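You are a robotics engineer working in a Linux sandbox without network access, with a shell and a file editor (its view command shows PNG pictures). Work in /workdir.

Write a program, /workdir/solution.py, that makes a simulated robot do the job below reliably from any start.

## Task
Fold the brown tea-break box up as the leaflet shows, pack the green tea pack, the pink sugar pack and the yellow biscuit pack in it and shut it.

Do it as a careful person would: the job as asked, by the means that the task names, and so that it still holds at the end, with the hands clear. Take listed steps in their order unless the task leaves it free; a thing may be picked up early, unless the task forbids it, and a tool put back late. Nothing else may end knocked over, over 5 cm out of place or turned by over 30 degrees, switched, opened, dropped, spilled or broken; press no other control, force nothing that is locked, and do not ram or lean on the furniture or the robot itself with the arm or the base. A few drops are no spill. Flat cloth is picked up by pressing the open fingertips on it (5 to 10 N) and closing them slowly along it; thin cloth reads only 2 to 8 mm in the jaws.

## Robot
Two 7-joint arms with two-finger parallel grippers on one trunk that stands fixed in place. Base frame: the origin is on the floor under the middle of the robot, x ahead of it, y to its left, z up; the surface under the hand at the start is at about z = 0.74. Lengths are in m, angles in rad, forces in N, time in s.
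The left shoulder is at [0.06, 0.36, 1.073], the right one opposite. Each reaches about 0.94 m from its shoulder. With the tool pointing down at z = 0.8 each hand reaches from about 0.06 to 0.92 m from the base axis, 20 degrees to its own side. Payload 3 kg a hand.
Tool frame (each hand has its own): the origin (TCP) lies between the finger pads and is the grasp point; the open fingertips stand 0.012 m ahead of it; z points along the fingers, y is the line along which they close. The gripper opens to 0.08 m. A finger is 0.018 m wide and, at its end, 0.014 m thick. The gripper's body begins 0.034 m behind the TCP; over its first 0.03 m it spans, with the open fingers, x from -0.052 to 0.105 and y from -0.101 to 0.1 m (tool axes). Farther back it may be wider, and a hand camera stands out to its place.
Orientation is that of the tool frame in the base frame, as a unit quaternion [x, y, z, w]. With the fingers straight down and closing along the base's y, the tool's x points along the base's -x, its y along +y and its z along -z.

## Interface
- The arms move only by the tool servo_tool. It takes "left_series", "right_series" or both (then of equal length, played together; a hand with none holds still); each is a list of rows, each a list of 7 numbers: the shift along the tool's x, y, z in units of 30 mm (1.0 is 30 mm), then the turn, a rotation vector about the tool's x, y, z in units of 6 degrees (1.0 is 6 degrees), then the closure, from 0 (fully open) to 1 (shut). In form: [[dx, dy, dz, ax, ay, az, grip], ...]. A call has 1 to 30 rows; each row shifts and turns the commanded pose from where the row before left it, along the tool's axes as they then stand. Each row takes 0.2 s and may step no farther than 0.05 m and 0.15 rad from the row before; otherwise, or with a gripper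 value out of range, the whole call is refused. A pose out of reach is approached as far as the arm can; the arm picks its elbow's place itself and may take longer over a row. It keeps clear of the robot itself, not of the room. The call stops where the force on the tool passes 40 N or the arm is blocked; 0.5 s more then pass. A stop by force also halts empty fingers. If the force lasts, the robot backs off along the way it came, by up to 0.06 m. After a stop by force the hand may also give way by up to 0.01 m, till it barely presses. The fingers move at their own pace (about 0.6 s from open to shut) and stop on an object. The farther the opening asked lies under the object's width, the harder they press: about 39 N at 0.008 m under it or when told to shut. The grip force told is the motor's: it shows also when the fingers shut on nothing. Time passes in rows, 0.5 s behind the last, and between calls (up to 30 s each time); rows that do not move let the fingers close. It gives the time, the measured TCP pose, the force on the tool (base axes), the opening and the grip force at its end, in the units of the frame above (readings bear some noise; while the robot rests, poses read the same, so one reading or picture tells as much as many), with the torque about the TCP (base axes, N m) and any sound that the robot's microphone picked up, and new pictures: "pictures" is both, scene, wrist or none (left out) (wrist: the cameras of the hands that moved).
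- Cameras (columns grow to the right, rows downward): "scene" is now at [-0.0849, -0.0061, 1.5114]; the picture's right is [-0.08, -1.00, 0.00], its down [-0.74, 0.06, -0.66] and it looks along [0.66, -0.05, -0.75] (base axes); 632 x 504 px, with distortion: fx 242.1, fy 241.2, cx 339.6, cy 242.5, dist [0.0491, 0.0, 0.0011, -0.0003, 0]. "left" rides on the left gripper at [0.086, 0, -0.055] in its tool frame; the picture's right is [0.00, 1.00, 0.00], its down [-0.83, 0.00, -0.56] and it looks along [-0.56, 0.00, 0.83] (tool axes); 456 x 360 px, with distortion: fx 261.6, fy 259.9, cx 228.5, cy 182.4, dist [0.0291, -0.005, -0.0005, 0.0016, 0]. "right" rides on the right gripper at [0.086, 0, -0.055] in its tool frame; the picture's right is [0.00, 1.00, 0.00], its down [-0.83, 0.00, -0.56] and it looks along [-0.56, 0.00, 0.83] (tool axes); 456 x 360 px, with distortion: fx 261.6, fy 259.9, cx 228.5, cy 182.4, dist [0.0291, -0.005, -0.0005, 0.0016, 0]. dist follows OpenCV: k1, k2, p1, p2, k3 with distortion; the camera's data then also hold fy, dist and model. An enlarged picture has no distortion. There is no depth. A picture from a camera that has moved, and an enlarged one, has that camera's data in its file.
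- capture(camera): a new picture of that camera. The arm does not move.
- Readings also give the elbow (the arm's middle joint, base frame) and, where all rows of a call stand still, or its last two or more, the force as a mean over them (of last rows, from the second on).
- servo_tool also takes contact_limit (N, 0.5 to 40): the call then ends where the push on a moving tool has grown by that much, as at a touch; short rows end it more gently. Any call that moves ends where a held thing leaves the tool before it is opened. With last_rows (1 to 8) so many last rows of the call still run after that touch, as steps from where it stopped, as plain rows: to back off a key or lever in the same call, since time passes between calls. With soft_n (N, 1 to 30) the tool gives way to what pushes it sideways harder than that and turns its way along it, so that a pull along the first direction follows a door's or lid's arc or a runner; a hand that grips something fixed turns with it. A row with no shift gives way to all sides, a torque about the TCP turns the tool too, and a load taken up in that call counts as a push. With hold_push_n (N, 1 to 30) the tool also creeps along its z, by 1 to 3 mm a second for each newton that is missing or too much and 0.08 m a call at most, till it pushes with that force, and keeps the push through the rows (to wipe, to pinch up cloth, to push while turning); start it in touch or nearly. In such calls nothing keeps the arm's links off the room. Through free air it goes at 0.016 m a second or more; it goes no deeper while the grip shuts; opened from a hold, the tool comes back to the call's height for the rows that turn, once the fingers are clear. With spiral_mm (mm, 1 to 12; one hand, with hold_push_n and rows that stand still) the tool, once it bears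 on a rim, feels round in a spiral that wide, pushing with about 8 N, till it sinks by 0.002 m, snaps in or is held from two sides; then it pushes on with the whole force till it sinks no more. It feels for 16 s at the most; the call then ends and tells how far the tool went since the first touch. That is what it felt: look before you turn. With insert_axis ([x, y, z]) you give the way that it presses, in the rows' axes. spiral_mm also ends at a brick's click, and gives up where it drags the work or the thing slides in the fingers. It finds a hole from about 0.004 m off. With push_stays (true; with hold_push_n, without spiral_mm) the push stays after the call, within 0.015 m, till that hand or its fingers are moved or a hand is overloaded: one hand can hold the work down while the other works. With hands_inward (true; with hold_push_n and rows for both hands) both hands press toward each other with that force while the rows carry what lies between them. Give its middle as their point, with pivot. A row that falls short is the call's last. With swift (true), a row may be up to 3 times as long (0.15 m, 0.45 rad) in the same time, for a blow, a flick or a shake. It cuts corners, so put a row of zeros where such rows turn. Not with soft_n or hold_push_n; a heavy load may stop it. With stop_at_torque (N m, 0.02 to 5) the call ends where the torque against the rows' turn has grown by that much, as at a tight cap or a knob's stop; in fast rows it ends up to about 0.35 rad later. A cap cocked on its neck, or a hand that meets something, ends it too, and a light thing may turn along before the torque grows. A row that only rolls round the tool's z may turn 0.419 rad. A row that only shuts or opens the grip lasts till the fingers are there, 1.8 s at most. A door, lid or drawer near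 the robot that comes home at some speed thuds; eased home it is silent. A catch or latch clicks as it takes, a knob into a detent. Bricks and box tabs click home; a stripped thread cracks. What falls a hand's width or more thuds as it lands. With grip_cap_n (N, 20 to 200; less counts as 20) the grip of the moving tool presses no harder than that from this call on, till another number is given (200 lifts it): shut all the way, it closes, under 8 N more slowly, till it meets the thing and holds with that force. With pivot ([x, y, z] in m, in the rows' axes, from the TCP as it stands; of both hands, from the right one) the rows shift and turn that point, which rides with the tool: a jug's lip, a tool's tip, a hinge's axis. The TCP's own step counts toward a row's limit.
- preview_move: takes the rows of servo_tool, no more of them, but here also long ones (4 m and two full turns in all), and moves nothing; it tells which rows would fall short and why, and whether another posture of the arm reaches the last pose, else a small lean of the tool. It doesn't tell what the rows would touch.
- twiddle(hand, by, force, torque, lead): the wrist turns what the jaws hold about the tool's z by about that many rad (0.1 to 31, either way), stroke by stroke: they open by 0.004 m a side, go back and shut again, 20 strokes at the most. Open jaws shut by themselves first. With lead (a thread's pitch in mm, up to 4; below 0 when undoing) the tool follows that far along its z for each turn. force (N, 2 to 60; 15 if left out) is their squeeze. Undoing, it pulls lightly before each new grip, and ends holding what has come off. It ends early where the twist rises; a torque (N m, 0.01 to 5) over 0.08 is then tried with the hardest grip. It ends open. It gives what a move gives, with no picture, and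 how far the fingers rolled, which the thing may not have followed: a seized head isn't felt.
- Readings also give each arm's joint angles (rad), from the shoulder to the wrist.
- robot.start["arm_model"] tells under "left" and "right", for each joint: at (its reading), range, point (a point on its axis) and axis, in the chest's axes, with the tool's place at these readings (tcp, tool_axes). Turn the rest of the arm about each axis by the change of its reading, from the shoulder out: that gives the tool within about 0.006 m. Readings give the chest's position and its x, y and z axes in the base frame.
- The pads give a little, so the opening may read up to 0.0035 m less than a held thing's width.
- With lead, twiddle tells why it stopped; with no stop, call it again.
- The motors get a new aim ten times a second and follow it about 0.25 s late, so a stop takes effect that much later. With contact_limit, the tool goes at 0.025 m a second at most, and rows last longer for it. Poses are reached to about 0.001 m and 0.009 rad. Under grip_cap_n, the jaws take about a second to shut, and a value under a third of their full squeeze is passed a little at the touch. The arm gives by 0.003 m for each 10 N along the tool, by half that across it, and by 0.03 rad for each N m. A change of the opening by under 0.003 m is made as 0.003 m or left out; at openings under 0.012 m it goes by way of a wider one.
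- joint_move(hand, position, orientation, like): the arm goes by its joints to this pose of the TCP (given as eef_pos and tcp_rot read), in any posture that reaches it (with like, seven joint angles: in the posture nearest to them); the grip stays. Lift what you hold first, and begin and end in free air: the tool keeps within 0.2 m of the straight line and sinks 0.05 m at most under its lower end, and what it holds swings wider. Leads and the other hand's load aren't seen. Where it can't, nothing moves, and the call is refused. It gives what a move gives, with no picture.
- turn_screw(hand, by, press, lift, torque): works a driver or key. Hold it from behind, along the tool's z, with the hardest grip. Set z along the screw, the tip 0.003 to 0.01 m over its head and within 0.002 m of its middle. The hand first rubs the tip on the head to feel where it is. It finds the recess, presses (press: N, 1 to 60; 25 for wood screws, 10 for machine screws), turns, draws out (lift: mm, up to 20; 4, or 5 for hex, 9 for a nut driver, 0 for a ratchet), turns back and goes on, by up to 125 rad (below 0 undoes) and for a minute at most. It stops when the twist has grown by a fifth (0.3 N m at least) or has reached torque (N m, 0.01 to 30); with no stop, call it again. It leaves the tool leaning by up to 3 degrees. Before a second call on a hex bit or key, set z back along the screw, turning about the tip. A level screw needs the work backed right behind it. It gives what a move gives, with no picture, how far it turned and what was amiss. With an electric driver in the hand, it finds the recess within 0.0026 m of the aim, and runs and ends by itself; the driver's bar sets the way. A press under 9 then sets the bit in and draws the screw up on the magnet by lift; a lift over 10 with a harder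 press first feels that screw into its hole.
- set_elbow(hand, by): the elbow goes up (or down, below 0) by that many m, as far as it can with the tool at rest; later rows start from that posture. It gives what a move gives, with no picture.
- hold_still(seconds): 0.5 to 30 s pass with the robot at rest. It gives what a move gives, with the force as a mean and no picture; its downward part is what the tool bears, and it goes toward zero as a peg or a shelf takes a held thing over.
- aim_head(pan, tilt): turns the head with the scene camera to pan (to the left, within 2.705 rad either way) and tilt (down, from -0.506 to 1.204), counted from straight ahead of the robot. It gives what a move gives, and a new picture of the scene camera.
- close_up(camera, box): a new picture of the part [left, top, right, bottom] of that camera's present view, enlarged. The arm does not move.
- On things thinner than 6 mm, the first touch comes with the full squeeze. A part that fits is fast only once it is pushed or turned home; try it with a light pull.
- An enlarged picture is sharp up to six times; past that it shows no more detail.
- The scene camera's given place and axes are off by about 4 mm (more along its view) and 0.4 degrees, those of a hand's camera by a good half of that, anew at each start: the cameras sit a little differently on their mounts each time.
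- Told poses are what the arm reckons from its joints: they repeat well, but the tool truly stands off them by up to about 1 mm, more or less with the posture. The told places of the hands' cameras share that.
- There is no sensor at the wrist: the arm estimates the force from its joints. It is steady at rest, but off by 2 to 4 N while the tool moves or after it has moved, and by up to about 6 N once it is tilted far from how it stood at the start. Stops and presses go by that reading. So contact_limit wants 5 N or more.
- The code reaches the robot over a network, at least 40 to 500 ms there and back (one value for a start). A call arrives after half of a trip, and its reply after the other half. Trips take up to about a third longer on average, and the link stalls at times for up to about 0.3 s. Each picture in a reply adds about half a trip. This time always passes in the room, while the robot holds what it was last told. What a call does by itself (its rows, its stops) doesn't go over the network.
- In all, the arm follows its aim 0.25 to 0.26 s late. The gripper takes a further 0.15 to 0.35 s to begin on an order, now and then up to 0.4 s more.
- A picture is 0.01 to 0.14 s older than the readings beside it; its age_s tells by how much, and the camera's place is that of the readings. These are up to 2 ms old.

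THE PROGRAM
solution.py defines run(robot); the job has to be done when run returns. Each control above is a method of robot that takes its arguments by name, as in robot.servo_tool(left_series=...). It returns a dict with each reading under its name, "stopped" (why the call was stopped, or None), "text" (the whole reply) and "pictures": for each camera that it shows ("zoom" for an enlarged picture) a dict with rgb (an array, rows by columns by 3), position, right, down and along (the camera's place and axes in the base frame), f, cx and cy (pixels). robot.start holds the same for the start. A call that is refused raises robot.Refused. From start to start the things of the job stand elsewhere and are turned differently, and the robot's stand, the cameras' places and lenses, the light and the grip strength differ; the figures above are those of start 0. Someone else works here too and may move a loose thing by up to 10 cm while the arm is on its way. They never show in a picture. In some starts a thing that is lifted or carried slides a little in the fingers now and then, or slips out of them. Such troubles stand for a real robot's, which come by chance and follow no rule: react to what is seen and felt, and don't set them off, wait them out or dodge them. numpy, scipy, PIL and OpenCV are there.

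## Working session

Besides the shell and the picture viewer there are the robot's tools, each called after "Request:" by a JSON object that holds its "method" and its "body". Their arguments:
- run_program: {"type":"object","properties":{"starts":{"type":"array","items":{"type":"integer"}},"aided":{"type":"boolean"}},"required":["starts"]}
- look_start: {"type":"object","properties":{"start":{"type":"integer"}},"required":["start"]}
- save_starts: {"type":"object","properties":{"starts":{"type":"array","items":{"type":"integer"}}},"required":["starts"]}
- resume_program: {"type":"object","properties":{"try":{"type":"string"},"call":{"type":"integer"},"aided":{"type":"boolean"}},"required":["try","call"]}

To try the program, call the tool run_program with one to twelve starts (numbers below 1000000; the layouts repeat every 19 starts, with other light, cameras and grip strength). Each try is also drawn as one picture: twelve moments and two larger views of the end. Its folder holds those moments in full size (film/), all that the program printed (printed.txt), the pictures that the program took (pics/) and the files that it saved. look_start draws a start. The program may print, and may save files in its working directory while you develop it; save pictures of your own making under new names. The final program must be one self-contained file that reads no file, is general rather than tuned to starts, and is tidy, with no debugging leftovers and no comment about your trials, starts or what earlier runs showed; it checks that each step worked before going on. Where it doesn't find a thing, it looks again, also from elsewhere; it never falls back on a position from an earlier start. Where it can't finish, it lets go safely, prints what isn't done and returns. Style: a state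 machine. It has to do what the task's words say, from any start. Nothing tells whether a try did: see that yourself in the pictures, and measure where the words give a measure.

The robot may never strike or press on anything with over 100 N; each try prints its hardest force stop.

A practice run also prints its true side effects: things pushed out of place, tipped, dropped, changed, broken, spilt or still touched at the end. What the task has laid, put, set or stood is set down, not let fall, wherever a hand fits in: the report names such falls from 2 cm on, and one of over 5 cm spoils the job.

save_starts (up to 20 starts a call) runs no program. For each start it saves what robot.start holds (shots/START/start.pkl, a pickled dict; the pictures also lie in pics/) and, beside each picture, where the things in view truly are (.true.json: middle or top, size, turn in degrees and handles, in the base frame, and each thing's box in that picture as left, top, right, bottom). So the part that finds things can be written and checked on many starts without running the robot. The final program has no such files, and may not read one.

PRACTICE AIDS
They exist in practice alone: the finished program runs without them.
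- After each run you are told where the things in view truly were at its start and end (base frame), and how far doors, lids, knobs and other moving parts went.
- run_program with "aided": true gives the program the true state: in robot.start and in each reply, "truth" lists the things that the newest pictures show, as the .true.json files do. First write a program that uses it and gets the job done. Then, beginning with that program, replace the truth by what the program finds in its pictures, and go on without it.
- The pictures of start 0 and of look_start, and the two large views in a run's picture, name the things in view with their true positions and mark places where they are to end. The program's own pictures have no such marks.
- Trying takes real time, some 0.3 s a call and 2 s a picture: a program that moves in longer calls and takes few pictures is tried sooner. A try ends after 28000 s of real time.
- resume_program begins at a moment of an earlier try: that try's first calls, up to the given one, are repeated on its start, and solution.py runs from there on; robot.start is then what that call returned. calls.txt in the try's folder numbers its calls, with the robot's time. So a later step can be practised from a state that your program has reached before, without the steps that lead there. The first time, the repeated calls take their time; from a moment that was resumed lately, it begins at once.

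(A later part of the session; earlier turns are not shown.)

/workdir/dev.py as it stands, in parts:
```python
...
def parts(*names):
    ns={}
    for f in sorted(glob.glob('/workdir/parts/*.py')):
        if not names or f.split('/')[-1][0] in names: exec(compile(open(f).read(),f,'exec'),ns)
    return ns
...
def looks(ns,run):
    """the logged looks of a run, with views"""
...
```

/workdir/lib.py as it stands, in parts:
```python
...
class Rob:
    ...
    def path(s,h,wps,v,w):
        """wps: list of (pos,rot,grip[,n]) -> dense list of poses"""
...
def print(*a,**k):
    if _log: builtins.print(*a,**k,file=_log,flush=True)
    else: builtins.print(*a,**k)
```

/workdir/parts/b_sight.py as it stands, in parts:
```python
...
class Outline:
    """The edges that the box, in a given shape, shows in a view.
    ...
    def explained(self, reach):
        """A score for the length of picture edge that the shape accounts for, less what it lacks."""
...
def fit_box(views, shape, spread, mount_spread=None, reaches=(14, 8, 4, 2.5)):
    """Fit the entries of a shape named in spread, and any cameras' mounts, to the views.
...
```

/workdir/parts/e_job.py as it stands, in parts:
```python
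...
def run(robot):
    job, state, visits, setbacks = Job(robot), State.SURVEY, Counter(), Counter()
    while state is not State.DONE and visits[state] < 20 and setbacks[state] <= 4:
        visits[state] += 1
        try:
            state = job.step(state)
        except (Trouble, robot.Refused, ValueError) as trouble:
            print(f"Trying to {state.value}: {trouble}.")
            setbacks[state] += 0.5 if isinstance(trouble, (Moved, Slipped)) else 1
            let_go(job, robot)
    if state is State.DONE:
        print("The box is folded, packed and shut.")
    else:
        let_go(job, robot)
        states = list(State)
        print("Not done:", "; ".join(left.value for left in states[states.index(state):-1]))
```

View /tmp/m.png

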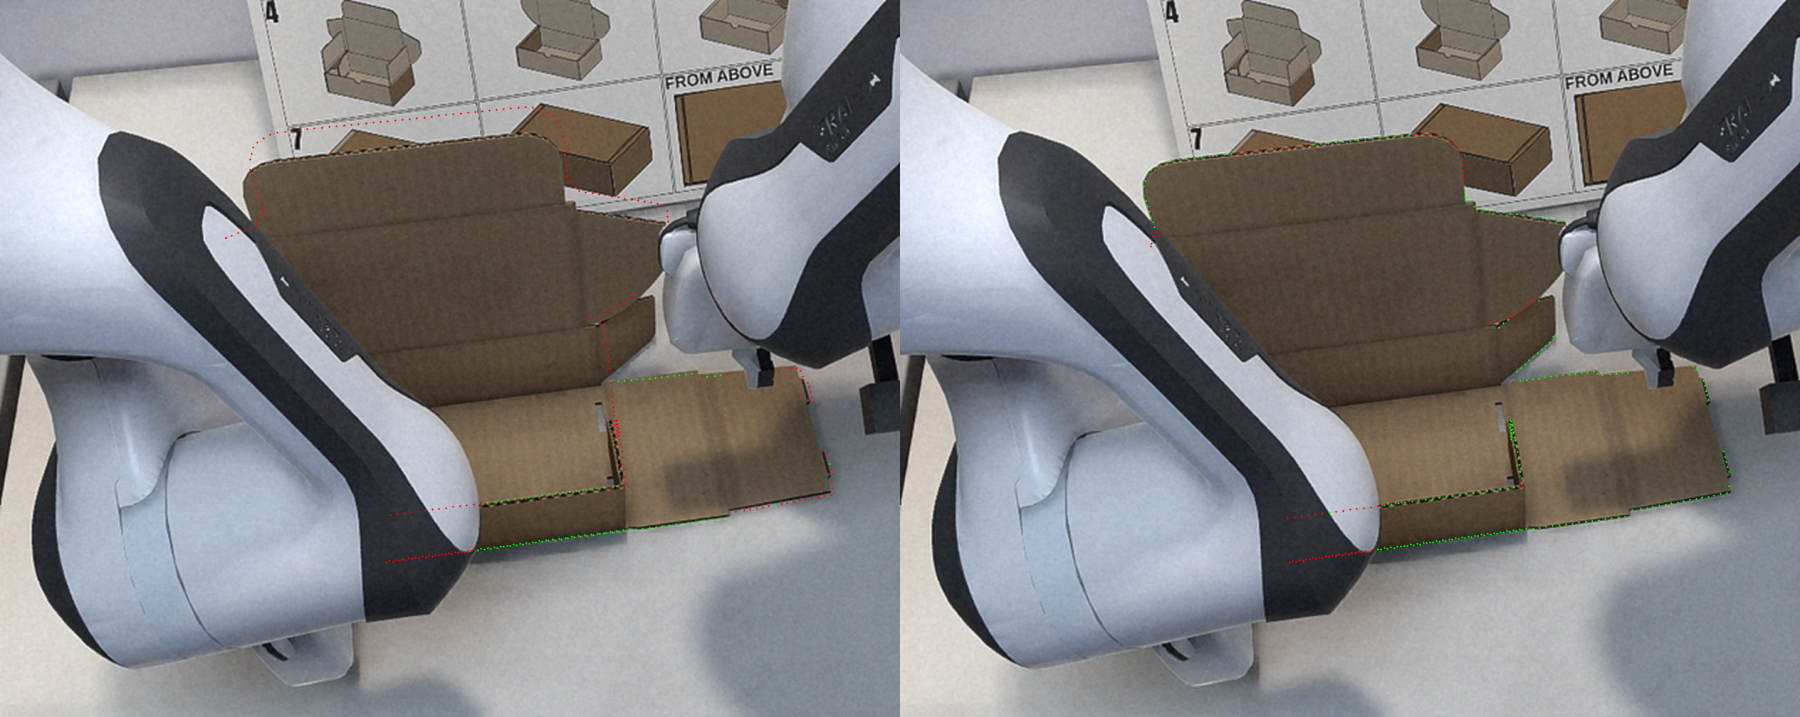

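```bash
cd /workdir
cp solution.py /tmp/dev_solution.py; cat > solution.py <<'E'
import numpy as np
def run(robot):
    s=robot.start
    for k in s:
        if 'force' in k or 'pos' in k or 'elbow' in k or k in('t','stopped'): print(k,s[k])
    robot.capture(camera='scene'); robot.capture(camera='left'); robot.capture(camera='right')
E
for d in runs/094_start4[12] runs/105_start14[01]; do echo $d; grep back_wall $d/moves.txt | grep ' l(' | cut -c1-120; done
```

```text
runs/094_start41
runs/094_start42
   [112] Lback_wall:1529 l(-196.0,0.3,73.1) F(1,-1,-0) g79.5 j2.7,0.7,0.3,-1.8 e0.33 r(108.3,251.0,134.4) F(-0,1,-1) g0.
   [116] Lback_wall:1531>pin:1145 l(-196.2,0.4,18.6) F(0,-0,0) g79.5 j2.6,0.7,0.1,-1.9 e0.33
   [117] Lback_wall:1531>pin:1146 l(-196.3,0.2,9.7) F(2,0,1) g79.5 j2.6,0.7,0.1,-1.9 e0.34
   [118] Lback_wall:1531>pin:1148 l(-195.8,0.5,5.1) F(-1,-6,24) g79.5 j2.6,0.7,0.1,-1.9 e0.34
   [119] Lback_wall:1531>pin:1153 l(-195.8,0.5,5.1) F(-1,-6,27) g79.5 j2.6,0.7,0.1,-1.9 e0.34
   [137] Lback_wall:1549>unpin:1157 l(-195.2,0.0,7.3) F(1,-0,0) g79.5 j2.6,0.7,0.1,-1.9 e0.34
   [138] Lback_wall:1549>unpin:1158 l(-195.1,-0.0,105.3) F(1,0,-0) g79.5 j2.7,0.6,0.4,-1.8 e0.33
   [139] Lback_wall:1550>park:1133 l(-219.7,0.6,129.0) F(0,1,-1) g79.5 j2.7,0.0,0.5,-1.2 e0.33 r(249.5,149.7,147.0) F(1,
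runs/105_start140
   [122] Lback_wall:1676 l(-196.4,-1.2,72.2) F(-0,1,2) g79.9 j2.9,1.1,0.2,-2.1 e0.31 r(107.5,250.6,136.8) F(0,2,-0) g0.0
   [126] Lback_wall:1678>pin:1193 l(-195.8,-0.8,18.8) F(2,1,0) g79.9 j2.7,1.5,0.1,-2.5 e0.29
   [127] Lback_wall:1678>pin:1194 l(-195.9,-0.4,9.1) F(2,1,-1) g79.9 j2.7,1.6,0.1,-2.6 e0.29
   [128] Lback_wall:1678>pin:1196 l(-195.8,-1.0,5.1) F(-0,-0,31) g79.9 j2.7,1.6,0.1,-2.6 e0.29
   [146] Lback_wall:1696>unpin:1205 l(-195.8,-0.8,9.2) F(2,2,-0) g79.9 j2.7,1.6,0.1,-2.6 e0.29
   [147] Lback_wall:1696>unpin:1206 l(-196.1,-0.9,107.7) F(-0,1,-0) g79.9 j2.9,0.9,0.3,-1.9 e0.33
   [148] Lback_wall:1697>park:1181 l(-219.8,55.0,128.9) F(2,1,0) g79.9 j2.8,0.1,0.5,-1.3 e0.33 r(249.8,149.5,146.4) F(-1
runs/105_start141
   [105] Lback_wall:1676 l(-196.5,0.4,71.9) F(-0,1,0) g80.0 j2.7,0.8,0.2,-1.9 e0.32 r(107.7,250.7,139.1) F(1,-1,-2) g0.0
   [109] Lback_wall:1678>pin:1193 l(-196.9,0.5,18.4) F(-0,0,1) g80.0 j2.7,0.9,0.1,-2.1 e0.33
   [110] Lback_wall:1678>pin:1194 l(-196.7,0.6,8.3) F(0,-0,1) g80.0 j2.6,0.9,0.1,-2.1 e0.33
   [111] Lback_wall:1678>pin:1196 l(-196.9,0.5,5.1) F(-1,-4,27) g80.0 j2.6,0.9,0.0,-2.1 e0.33
   [130] Lback_wall:1696>unpin:1205 l(-196.9,0.6,8.3) F(1,-0,-0) g80.0 j2.6,0.9,0.0,-2.1 e0.33
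   [131] Lback_wall:1696>unpin:1206 l(-196.4,-0.8,105.9) F(0,0,-1) g80.0 j2.8,0.7,0.4,-1.8 e0.33
   [132] Lback_wall:1697>park:1181 l(-220.3,0.3,128.1) F(0,-1,-1) g80.0 j2.8,0.1,0.5,-1.3 e0.33 r(249.4,149.9,146.2) F(1
```

Request:
{"method": "resume_program", "body": {"try": "103_start140", "call": 128}}

```text
start 140: the program ran to its end; ended at 228 s after 3 calls; force stops 0; side effects: tea mailer right dust is still touched; tea mailer left inner is still touched; picture: runs/111_start140/film.png
truly, at the start (base frame, m): brown tea-break box middle [0.403, -0.091, 0.741], turned -91.0 degrees; green tea pack middle [0.505, 0.258, 0.749], turned 9.0 degrees; brown tea-break box inside top [0.407, -0.091, 0.743], turned -91.0 degrees; pink sugar pack middle [0.535, -0.33, 0.748], turned -87.0 degrees; yellow biscuit pack middle [0.377, -0.51, 0.749], turned -22.0 degrees; brown tea-break box left back ear middle [0.494, 0.034, 0.741], turned to 0.0 degrees (shut 90.0, open 0.0); brown tea-break box left lid wing middle [0.585, 0.022, 0.741], turned to 0.0 degrees (shut 90.0, open 0.0); brown tea-break box left inner wall middle [0.406, 0.113, 0.741], turned to 0.0 degrees (shut 90.0, open 0.0); brown tea-break box left wall top middle [0.405, 0.079, 0.741], turned to 0.0 degrees (shut 90.0, open 0.0); brown tea-break box left outer wall middle [0.405, 0.044, 0.741], turned to -0.0 degrees (shut 90.0, open 0.0); brown tea-break box back wall middle [0.494, -0.092, 0.741], turned to -0.0 degrees (shut 90.0, open 0.0); brown tea-break box lid middle [0.583, -0.094, 0.741], turned to -0.0 degrees (shut 90.0, open 0.0); brown tea-break box left front ear middle [0.316, 0.036, 0.741], turned to -0.0 degrees (shut 90.0, open 0.0); brown tea-break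 box tuck flap middle [0.668, -0.095, 0.741], turned to -0.0 degrees (shut 90.0, open 0.0); brown tea-break box right inner wall middle [0.401, -0.295, 0.741], turned to 0.0 degrees (shut 90.0, open 0.0); box leaflet middle [0.808, -0.053, 0.873], turned -87.0 degrees
truly, at the end (base frame, m): brown tea-break box middle [0.36, -0.001, 0.742], turned -91.0 degrees; green tea pack middle [0.608, 0.258, 0.749], turned 0.0 degrees; brown tea-break box inside top [0.364, -0.001, 0.743], turned -91.0 degrees; pink sugar pack middle [0.54, -0.361, 0.748], turned -87.0 degrees; yellow biscuit pack middle [0.377, -0.51, 0.749], turned -22.0 degrees; brown tea-break box left inner wall middle [0.363, 0.203, 0.741], turned to 0.9 degrees (shut 90.0, open 0.0); brown tea-break box right lid wing middle [0.334, -0.116, 0.829], turned to 1.0 degrees (shut 90.0, open 0.0); brown tea-break box left wall top middle [0.362, 0.169, 0.741], turned to -0.7 degrees (shut 90.0, open 0.0); brown tea-break box left outer wall middle [0.362, 0.134, 0.742], turned to -0.2 degrees (shut 90.0, open 0.0); brown tea-break box left back ear middle [0.412, 0.119, 0.775], turned to -39.4 degrees (shut 90.0, open 0.0); brown tea-break box right front ear middle [0.284, -0.126, 0.768], turned to -0.0 degrees (shut 90.0, open 0.0); brown tea-break box right back ear middle [0.409, -0.122, 0.775], turned to -39.4 degrees (shut 90.0, open 0.0); brown tea-break box left front ear middle [0.288, 0.126, 0.768], turned to -0.0 degrees (shut 90.0, open 0.0); brown tea-break box right outer wall middle [0.358, -0.136, 0.742], turned to 0.1 degrees (shut 90.0, open 0.0); brown tea-break box left lid wing middle [0.337, 0.115, 0.829], turned to 0.1 degrees (shut 90.0, open 0.0); brown tea-break box lid middle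 [0.336, -0.001, 0.829], turned to 1.9 degrees (shut 90.0, open 0.0)
truly, parts that move: brown tea-break box left back ear turns from 90 (shut) to 0 (open) degrees: 0 at the start, -70.9 to 0.1 on the way, -39.4 at the end; brown tea-break box left lid wing turns from 90 (shut) to 0 (open) degrees: 0 at the start, 0 to 0.1 on the way, 0.1 at the end; brown tea-break box left inner wall turns from 90 (shut) to 0 (open) degrees: 0 at the start, -0.1 to 1.2 on the way, 0.9 at the end; brown tea-break box left wall top turns from 90 (shut) to 0 (open) degrees: 0 at the start, -0.8 to 0.2 on the way, -0.7 at the end; brown tea-break box left outer wall turns from 90 (shut) to 0 (open) degrees: -0 at the start, -1.6 to 2 on the way, -0.2 at the end; brown tea-break box back wall turns from 90 (shut) to 0 (open) degrees: -0 at the start, -0 to 160 on the way, 160 at the end; brown tea-break box lid turns from 90 (shut) to 0 (open) degrees: -0 at the start, -0.3 to 11 on the way, 1.9 at the end; brown tea-break box left front ear turns from 90 (shut) to 0 (open) degrees: -0 at the start, -0 to -0 on the way, -0 at the end
stopped None
t 227.3
left_eef_pos [0.3636, 0.1988, 0.7563]
left_wrist_force [-0.2, 0.1, 37.7]
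left_grip_force 0.1
left_elbow [0.23, 0.288, 1.342]
right_eef_pos [0.3408, -0.113, 0.8488]
right_wrist_force [-0.3, 1.2, -0.2]
right_grip_force 15.7
right_elbow [0.1679, -0.3181, 1.3779]
chest position [-0.0002, -0.0002, 1.073]
```

Request:
{"method": "resume_program", "body": {"try": "103_start140", "call": 114}}

```text
start 140: the program ran to its end; ended at 176 s after 3 calls; force stops 0; side effects: tea mailer left inner is still touched; picture: runs/112_start140/film.png
truly, at the start (base frame, m): brown tea-break box middle [0.403, -0.091, 0.741], turned -91.0 degrees; green tea pack middle [0.505, 0.258, 0.749], turned 9.0 degrees; brown tea-break box inside top [0.407, -0.091, 0.743], turned -91.0 degrees; pink sugar pack middle [0.535, -0.33, 0.748], turned -87.0 degrees; yellow biscuit pack middle [0.377, -0.51, 0.749], turned -22.0 degrees; brown tea-break box left back ear middle [0.494, 0.034, 0.741], turned to 0.0 degrees (shut 90.0, open 0.0); brown tea-break box left lid wing middle [0.585, 0.022, 0.741], turned to 0.0 degrees (shut 90.0, open 0.0); brown tea-break box left inner wall middle [0.406, 0.113, 0.741], turned to 0.0 degrees (shut 90.0, open 0.0); brown tea-break box left wall top middle [0.405, 0.079, 0.741], turned to 0.0 degrees (shut 90.0, open 0.0); brown tea-break box left outer wall middle [0.405, 0.044, 0.741], turned to -0.0 degrees (shut 90.0, open 0.0); brown tea-break box back wall middle [0.494, -0.092, 0.741], turned to -0.0 degrees (shut 90.0, open 0.0); brown tea-break box lid middle [0.583, -0.094, 0.741], turned to -0.0 degrees (shut 90.0, open 0.0); brown tea-break box left front ear middle [0.316, 0.036, 0.741], turned to -0.0 degrees (shut 90.0, open 0.0); brown tea-break box tuck flap middle [0.668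, -0.095, 0.741], turned to -0.0 degrees (shut 90.0, open 0.0); brown tea-break box right inner wall middle [0.401, -0.295, 0.741], turned to 0.0 degrees (shut 90.0, open 0.0); box leaflet middle [0.808, -0.053, 0.873], turned -87.0 degrees
truly, at the end (base frame, m): brown tea-break box middle [0.364, 0.0, 0.742], turned -90.0 degrees; green tea pack middle [0.608, 0.258, 0.749], turned 0.0 degrees; brown tea-break box inside top [0.368, 0.0, 0.743], turned -90.0 degrees; pink sugar pack middle [0.54, -0.361, 0.748], turned -87.0 degrees; yellow biscuit pack middle [0.377, -0.51, 0.749], turned -22.0 degrees; brown tea-break box left inner wall middle [0.363, 0.204, 0.741], turned to 0.6 degrees (shut 90.0, open 0.0); brown tea-break box left wall top middle [0.363, 0.169, 0.741], turned to -0.5 degrees (shut 90.0, open 0.0); brown tea-break box left outer wall middle [0.363, 0.135, 0.741], turned to -0.0 degrees (shut 90.0, open 0.0); brown tea-break box right lid wing middle [0.543, -0.115, 0.759], turned to 0.2 degrees (shut 90.0, open 0.0); brown tea-break box left front ear middle [0.294, 0.125, 0.77], turned to -0.0 degrees (shut 90.0, open 0.0); brown tea-break box tuck flap middle [0.626, 0.0, 0.771], turned to 0.0 degrees (shut 90.0, open 0.0); brown tea-break box left back ear middle [0.452, 0.126, 0.746], turned to 0.1 degrees (shut 90.0, open 0.0); brown tea-break box lid middle [0.542, 0.0, 0.759], turned to -0.3 degrees (shut 90.0, open 0.0); brown tea-break box right back ear middle [0.453, -0.126, 0.746], turned to 0.1 degrees (shut 90.0, open 0.0); brown tea-break box back wall middle [0.454, 0.0, 0.746], turned to 8.5 degrees (shut 90.0, open 0.0); brown tea-break box left lid wing middle [0.542, 0.115, 0.759], turned to 0.1 degrees (shut 90.0,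 open 0.0)
truly, parts that move: brown tea-break box left back ear turns from 90 (shut) to 0 (open) degrees: 0 at the start, 0 to 0.1 on the way, 0.1 at the end; brown tea-break box left lid wing turns from 90 (shut) to 0 (open) degrees: 0 at the start, 0 to 0.1 on the way, 0.1 at the end; brown tea-break box left inner wall turns from 90 (shut) to 0 (open) degrees: 0 at the start, -0.1 to 0.6 on the way, 0.6 at the end; brown tea-break box left wall top turns from 90 (shut) to 0 (open) degrees: 0 at the start, -0.5 to 0 on the way, -0.5 at the end; brown tea-break box left outer wall turns from 90 (shut) to 0 (open) degrees: -0 at the start, -0 to 2 on the way, -0 at the end; brown tea-break box back wall turns from 90 (shut) to 0 (open) degrees: -0 at the start, -0 to 29.2 on the way, 8.5 at the end; brown tea-break box lid turns from 90 (shut) to 0 (open) degrees: -0 at the start, -0.3 to 0.9 on the way, -0.3 at the end; brown tea-break box left front ear turns from 90 (shut) to 0 (open) degrees: -0 at the start, -0 to -0 on the way, -0 at the end
stopped None
t 175.7
left_eef_pos [0.3641, 0.1989, 0.7563]
left_wrist_force [1.0, -0.3, 36.4]
left_grip_force 0.4
left_elbow [0.23, 0.288, 1.342]
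right_eef_pos [0.6134, -0.1112, 0.7675]
right_wrist_force [-0.4, 0.4, 0.5]
right_grip_force 15.7
right_elbow [0.3169, -0.3141, 1.2689]
chest position [-0.0002, -0.0002, 1.073]
```

```bash
cd /workdir && for d in runs/09[0-7]_start* runs/10[0-9]_start*; do [ -f $d/moves.txt ] && grep -h 'pin:' $d/moves.txt | grep -v unpin | awk '{print $2,$4}' | sed -E 's/^L([a-z_]+).*>pin:([0-9]+) F\((.*)\)/\1 \3/' | awk -v d=$d '{split($2,a,","); f=sqrt(a[1]^2+a[2]^2+a[3]^2); if(f>8) printf "%s:%.0f ", substr($1,1,5), f} END{print ""}'; done | grep . | head -60
```

```text
front:17 front:23 back_:22 back_:29 shut:18 
front:16 front:21 back_:26 shut:15 shut:15 
front:22 front:27 back_:28 back_:28 shut:22 
front:20 front:28 back_:25 back_:31 shut:20 
front:20 front:25 back_:30 shut:20 
front:20 front:25 back_:27 back_:31 shut:21 
front:22 front:25 back_:21 back_:28 shut:18 
front:17 front:23 front:17 front:25 back_:22 back_:28 shut:19 
front:21 front:27 back_:31 shut:22 
front:18 front:22 front:18 front:23 
front:17 front:24 back_:23 back_:30 shut:20 
front:16 front:22 back_:22 back_:28 shut:16 shut:23 
front:18 front:22 back_:27 shut:19 
front:21 front:25 back_:25 back_:29 shut:20 
front:16 front:23 back_:25 back_:28 shut:17 shut:20 shut:19 shut:19 
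front:25 front:27 back_:26 back_:29 shut:22 
front:11 front:20 back_:26 back_:30 shut:21 
front:14 front:24 back_:20 back_:27 shut:17 shut:16 
front:23 front:25 back_:26 shut:18 shut:21 
front:21 front:27 back_:24 back_:30 shut:18 
front:19 front:25 back_:24 back_:30 shut:19 
front:18 front:26 back_:22 back_:29 shut:17 
front:21 front:27 back_:27 back_:32 shut:21 
shut:20 
shut:18 shut:21 shut:22 shut:22 
shut:17 shut:20 shut:16 shut:22 
front:24 front:27 back_:32 shut:23 
front:17 front:24 front:17 front:25 back_:27 back_:29 shut:17 
front:18 front:25 back_:25 back_:27 shut:19 
front:23 front:25 back_:26 shut:18 
front:23 front:26 back_:28 shut:19 
front:18 front:24 back_:26 shut:19 
front:20 front:26 back_:31 shut:20 
front:20 front:26 back_:27 shut:20 
```

```bash
cd /workdir && cp /tmp/dev_solution.py solution.py; for d in runs/098_* runs/099_* runs/103_*; do grep -v 'folded, packed' $d/printed.txt | sed -E "s/Trying to //; s/the force on the tool passed its limit at/F/; s/\(the readings.*//" | sed "s|^|${d#runs/}: |"; done
```

```text
098_start115: lay the three packs in the box: the pink pack was moved.
098_start116: fold the front wall up: the front wall is not between the fingers.
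098_start117: lay the three packs in the box: the yellow pack is not in the fingers.
098_start117: lay the three packs in the box: the yellow pack slipped out of the fingers.
098_start119: shut the lid: the lid does not stay shut.
098_start122: make room for folding: the green pack was moved.
098_start125: lay the three packs in the box: the yellow pack was moved.
099_start127: fold the lid's wings and tuck flap: stopped in row 11 (right hand): the held thing left the tool; the commanded pose is now the measured one.
099_start128: shut the lid: the lid does not stay shut.
099_start129: fold the back wall up: stopped in row 6 (right hand): F 40 N 
099_start130: fold the front wall up: stopped in row 2 (left hand): F 40 N 
099_start131: lay the three packs in the box: the yellow pack slipped out of the fingers.
099_start133: lay the three packs in the box: the green pack was moved.
099_start135: fold the lid's wings and tuck flap: stopped in row 11 (left hand): the held thing left the tool; the commanded pose is now the measured one.
099_start135: shut the lid: the lid does not stay shut.
099_start137: roll the side walls over the ears till they click: stopped in row 8 (right hand): F 40 N 
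103_start138: lay the three packs in the box: the yellow pack slipped out of the fingers.
103_start140: fold the back wall up: stopped in row 2 (left hand): F 40 N 
103_start140: fold the four ears in: an ear at the left does not stay in.
103_start140: fold the lid's wings and tuck flap: stopped in row 5 (left hand): F 40 N 
103_start140: shut the lid: the lid does not stay shut.
103_start141: lay the three packs in the box: the fingers came down on the yellow pack.
103_start141: lay the three packs in the box: stopped in row 9 (right hand): F 40 N 
103_start141: lay the three packs in the box: stopped in row 9 (right hand): F 40 N 
103_start141: lay the three packs in the box: stopped in row 9 (right hand): F 40 N 
103_start141: lay the three packs in the box: stopped in row 9 (right hand): F 40 N 
103_start141: Not done: lay the three packs in the box; fold the lid's wings and tuck flap; shut the lid
103_start143: fold the lid's wings and tuck flap: stopped in row 10 (right hand): the held thing left the tool; the commanded pose is now the measured one.
103_start145: lay the three packs in the box: the pink pack slipped out of the fingers.
```

```bash
cd /workdir && cat > x/earstat.py <<'E'
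import sys; sys.path.insert(0,'/workdir')
from dev import *
from multiprocessing import Pool
ns=parts(); globals().update(ns)
def one(run):
    out=[]
    try: Ls=looks(ns,run)
    except Exception as e: return []
    for L in Ls:
        if not L['where'].startswith('ears') or not L['unsure'] or 'ear' not in list(L['unsure'][-1][0])[0]: continue
        vs=L['views'](); S=L['fit']; line=run+' '
        for ch in L['unsure']:
            k=list(ch[0])[0]
            sc={a:sum(Outline(w,{**S,k:a}).explained(5) for w in vs) for a in range(-60,101,10)}
            f=fit_box(vs,S,{k:3},reaches=(2.5,))
            lo=max((v,a) for a,v in sc.items() if a<60); hi=max((v,a) for a,v in sc.items() if a>=70)
            line+=f"| {k[:8]} true {L['truth'].get(k,np.nan):.0f} fit {S[k]:.0f} margin {hi[0]-lo[0]:.0f} ({lo[1]},{hi[1]}) sup {f.support[k]}"
        out.append(line+f" B{S['back']:.0f}")
    return out
runs=[d.split('/')[-1] for p in('090','094','105') for d in sorted(glob.glob(f'/workdir/runs/{p}_*'))]
with Pool(6) as p:
    for o in p.map(one,runs):
        for l in o: print(l)
E
nproc; time python3 x/earstat.py
```

```text
2
090_start19 | right fr true 87 fit 86 margin 23 (50,90) sup [124. 124.]| right ba true nan fit 85 margin 25 (-60,90) sup [116. 116.] B86
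090_start19 | left fro true 88 fit 88 margin 28 (50,90) sup [132. 132.]| left bac true nan fit 87 margin 28 (-60,90) sup [120. 120.] B86
090_start20 | right fr true 86 fit 85 margin 26 (50,80) sup [124. 124.]| right ba true nan fit 87 margin 27 (-60,90) sup [112. 112.] B84
090_start20 | left fro true 89 fit 87 margin 25 (50,90) sup [120. 120.]| left bac true nan fit 86 margin 26 (-60,90) sup [108. 108.] B86
090_start22 | right fr true 89 fit 87 margin 26 (50,90) sup [124. 124.]| right ba true nan fit 84 margin 26 (-60,80) sup [112. 112.] B85
090_start22 | left fro true 90 fit 87 margin 29 (50,90) sup [128. 128.]| left bac true nan fit 84 margin 35 (50,80) sup [116. 116.] B87
090_start25 | right fr true 89 fit 88 margin 27 (50,90) sup [116. 116.]| right ba true nan fit 83 margin 28 (-60,80) sup [108. 108.] B85
090_start25 | left fro true 89 fit 86 margin 24 (50,90) sup [132. 132.]| left bac true nan fit 82 margin 25 (-60,80) sup [112. 112.] B84
090_start26 | right fr true 88 fit 86 margin 26 (50,90) sup [128. 128.]| right ba true nan fit 86 margin 28 (-60,90) sup [112. 112.] B84
090_start26 | left fro true 88 fit 87 margin 28 (50,90) sup [124. 124.]| left bac true nan fit 84 margin 25 (-60,80) sup [112. 112.] B86
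090_start27 | right fr true 89 fit 88 margin 27 (50,90) sup [120. 120.]| right ba true nan fit 84 margin 24 (-60,80) sup [104. 104.] B85
090_start27 | left fro true 80 fit 82 margin 27 (50,80) sup [132. 132.]| left bac true nan fit 81 margin 26 (-60,80) sup [108. 108.] B87
090_start28 | right fr true 86 fit 85 margin 27 (20,80) sup [124. 124.]| right ba true nan fit 83 margin 28 (-60,80) sup [112. 112.] B83
090_start28 | left fro true 90 fit 86 margin 26 (50,90) sup [132. 132.]| left bac true nan fit 83 margin 25 (-60,80) sup [108. 108.] B87
090_start30 | right fr true 87 fit 85 margin 27 (0,80) sup [128. 128.]| right ba true nan fit 85 margin 28 (-60,90) sup [108. 108.] B83
090_start30 | left fro true 89 fit 89 margin 22 (50,90) sup [124. 124.]| left bac true nan fit 87 margin 29 (-60,90) sup [116. 116.] B85
090_start31 | right fr true 84 fit 84 margin 29 (30,80) sup [124. 124.]| right ba true nan fit 87 margin 28 (-60,90) sup [112. 112.] B83
090_start31 | left fro true 88 fit 87 margin 22 (50,90) sup [116. 116.]| left bac true nan fit 88 margin 26 (-60,90) sup [112. 112.] B86
090_start34 | right fr true 86 fit 85 margin 21 (50,80) sup [124. 124.]| right ba true nan fit 86 margin 26 (-60,90) sup [104. 104.] B84
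090_start34 | left fro true 89 fit 87 margin 26 (50,90) sup [128. 128.]| left bac true nan fit 85 margin 24 (-60,90) sup [112. 112.] B87
090_start37 | right fr true 87 fit 86 margin 26 (50,80) sup [128. 128.]| right ba true nan fit 87 margin 29 (-60,90) sup [120. 120.] B85
090_start37 | left fro true 89 fit 87 margin 24 (50,90) sup [124. 124.]| left bac true nan fit 85 margin 30 (-40,80) sup [116. 116.] B86
094_start39 | right fr true 88 fit 87 margin 26 (10,90) sup [124. 124.]| right ba true nan fit 86 margin 31 (-60,90) sup [116. 120.] B84
094_start39 | left fro true 89 fit 86 margin 24 (20,90) sup [120. 120.]| left bac true nan fit 83 margin 26 (-60,80) sup [108. 108.] B86
094_start40 | right fr true 88 fit 86 margin 27 (50,90) sup [128. 128.]| right ba true nan fit 84 margin 28 (-60,90) sup [104. 104.] B84
094_start40 | left fro true 89 fit 87 margin 27 (50,90) sup [132. 132.]| left bac true nan fit 84 margin 24 (-60,80) sup [108. 108.] B86
094_start42 | right fr true 86 fit 85 margin 22 (20,80) sup [120. 120.]| right ba true nan fit 84 margin 29 (-60,90) sup [120. 120.] B84
094_start42 | left fro true 88 fit 86 margin 18 (-10,80) sup [124. 124.]| left bac true nan fit 84 margin 23 (-60,80) sup [104. 104.] B86
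094_start43 | right fr true 86 fit 85 margin 26 (50,80) sup [124. 124.]| right ba true nan fit 86 margin 29 (-60,90) sup [112. 112.] B83
094_start43 | left fro true 90 fit 88 margin 27 (50,90) sup [128. 128.]| left bac true nan fit 86 margin 26 (-60,90) sup [108. 108.] B85
094_start48 | right fr true 89 fit 88 margin 21 (50,90) sup [120. 120.]| right ba true nan fit 85 margin 23 (-50,90) sup [112. 112.] B86
094_start48 | left fro true 90 fit 88 margin 31 (50,90) sup [128. 128.]| left bac true nan fit 85 margin 23 (-60,90) sup [108. 108.] B87
094_start49 | right fr true 87 fit 86 margin 21 (50,90) sup [124. 124.]| right ba true nan fit 86 margin 23 (-60,90) sup [108. 108.] B86
094_start49 | left fro true 89 fit 87 margin 21 (10,90) sup [128. 128.]| left bac true nan fit 85 margin 24 (-60,80) sup [116. 116.] B86
094_start50 | right fr true 86 fit 86 margin 27 (50,90) sup [120. 120.]| right ba true nan fit 87 margin 30 (-60,90) sup [112. 112.] B83
094_start50 | left fro true 88 fit 88 margin 32 (50,90) sup [132. 132.]| left bac true nan fit 87 margin 30 (-60,90) sup [120. 120.] B86
094_start51 | right fr true 87 fit 85 margin 25 (50,90) sup [124. 124.]| right ba true nan fit 87 margin 30 (-60,90) sup [120. 120.] B85
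094_start51 | left fro true 89 fit 88 margin 26 (50,90) sup [128. 128.]| left bac true nan fit 85 margin 24 (-60,80) sup [112. 112.] B85
094_start52 | right fr true 87 fit 86 margin 23 (50,80) sup [120. 120.]| right ba true nan fit 87 margin 31 (-60,90) sup [120. 120.] B85
094_start52 | left fro true 89 fit 87 margin 26 (50,90) sup [120. 120.]| left bac true nan fit 84 margin 23 (-60,80) sup [108. 108.] B87
094_start54 | right fr true 88 fit 86 margin 19 (50,90) sup [124. 124.]| right ba true nan fit 83 margin 26 (-60,80) sup [100. 100.] B85
094_start54 | left fro true 87 fit 84 margin 22 (50,80) sup [128. 128.]| left bac true nan fit 82 margin 26 (-60,80) sup [108. 108.] B86
094_start55 | right fr true 88 fit 86 margin 24 (50,90) sup [124. 124.]| right ba true nan fit 84 margin 26 (-60,80) sup [108. 108.] B85
094_start55 | left fro true 89 fit 86 margin 30 (0,90) sup [132. 132.]| left bac true nan fit 82 margin 27 (-60,80) sup [112. 112.] B85
105_start140 | right fr true 89 fit 88 margin 25 (50,90) sup [120. 120.]| right ba true nan fit 82 margin 24 (-60,80) sup [104. 104.] B85
105_start140 | left fro true 89 fit 86 margin 26 (50,90) sup [116. 116.]| left bac true nan fit 83 margin 24 (-60,80) sup [108. 108.] B86
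105_start141 | right fr true 85 fit 85 margin 23 (50,80) sup [120. 120.]| right ba true nan fit 87 margin 29 (-60,90) sup [112. 112.] B84
105_start141 | left fro true 89 fit 87 margin 19 (50,90) sup [132. 132.]| left bac true nan fit 84 margin 20 (-60,80) sup [112. 112.] B86
real	0m44.665s
user	1m24.612s
sys	0m0.478s
```

```bash
cd /workdir && sed -e "s/startswith('ears')/startswith('wings')/; s/'ear' not in/'wing' not in/; s/range(-60,101,10)/range(0,101,10)/" x/earstat.py > x/wingstat.py && python3 x/wingstat.py | awk '{print $1,$3,$6,$8,$10,$11,$13,$14,$15}' | paste - - | column -t | cut -c1-200
```

```text
bash: column: command not found
```

```bash
cd /workdir && python3 x/wingstat.py | awk '{print $1,$3,$6,$8,$10,$11,$13,$14,$15}' | paste - - | cut -c1-200
```

```text
090_start19 left nan 85 29 (0,90) [152. 156.] B91	090_start19 right nan 80 34 (50,80) [152. 156.] B92
090_start20 left 82 84 27 (0,80) [156. 156.] B91	090_start20 right nan 82 34 (50,80) [152. 156.] B92
090_start22 left nan 84 29 (0,80) [156. 156.] B91	090_start22 right nan 82 33 (50,80) [156. 156.] B92
090_start25 left 82 83 36 (0,80) [156. 156.] B91	090_start25 right nan 82 32 (50,80) [148. 156.] B92
090_start26 left 83 83 29 (40,80) [140. 156.] B91	090_start26 right nan 83 36 (50,80) [156. 156.] B92
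090_start27 left 83 83 29 (50,80) [144. 156.] B91	090_start27 right nan 83 31 (50,80) [152. 156.] B92
090_start28 left nan 82 31 (50,80) [156. 156.] B90	090_start28 right nan 81 33 (40,80) [152. 156.] B91
090_start30 left nan 84 30 (0,80) [156. 156.] B91	090_start30 right nan 81 34 (50,80) [148. 156.] B92
090_start31 left 78 78 30 (50,80) [156. 156.] B91	090_start31 right nan 83 32 (0,80) [156. 156.] B91
090_start34 left 83 84 29 (50,80) [144. 156.] B91	090_start34 right nan 81 38 (50,80) [152. 156.] B92
090_start37 left nan 81 33 (50,80) [156. 156.] B91	090_start37 right nan 84 29 (30,80) [148. 156.] B92
094_start39 left nan 84 29 (50,80) [156. 156.] B91	094_start39 right nan 83 32 (50,80) [148. 156.] B92
094_start40 left nan 82 32 (40,80) [152. 156.] B91	094_start40 right nan 86 32 (50,90) [152. 156.] B92
094_start42 left 78 78 31 (50,80) [156. 156.] B91	094_start42 right nan 81 35 (50,80) [156. 156.] B91
094_start43 left 82 84 27 (10,80) [144. 156.] B91	094_start43 right nan 83 33 (50,80) [156. 156.] B92
094_start48 left 83 84 29 (0,80) [156. 156.] B91	094_start48 right nan 83 31 (50,80) [148. 156.] B92
094_start49 left 82 84 29 (20,80) [156. 156.] B91	094_start49 right nan 82 32 (50,80) [152. 156.] B92
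094_start50 left nan 81 33 (50,80) [156. 156.] B91	094_start50 right nan 86 30 (0,90) [152. 156.] B91
094_start51 left nan 85 27 (0,90) [156. 156.] B90	094_start51 right nan 82 33 (50,80) [148. 156.] B92
094_start52 left 82 83 35 (0,80) [156. 156.] B91	094_start52 right nan 82 37 (0,80) [148. 156.] B92
094_start54 left nan 84 27 (0,80) [156. 156.] B91	094_start54 right nan 79 37 (50,80) [152. 156.] B92
094_start55 left nan 82 30 (0,80) [156. 156.] B91	094_start55 right nan 83 32 (50,80) [156. 156.] B92
105_start140 left 83 83 30 (40,80) [152. 156.] B91	105_start140 right nan 83 33 (0,80) [156. 156.] B92
105_start141 left nan 86 31 (50,90) [156. 156.] B91	105_start141 right nan 85 32 (0,80) [156. 156.] B92
```

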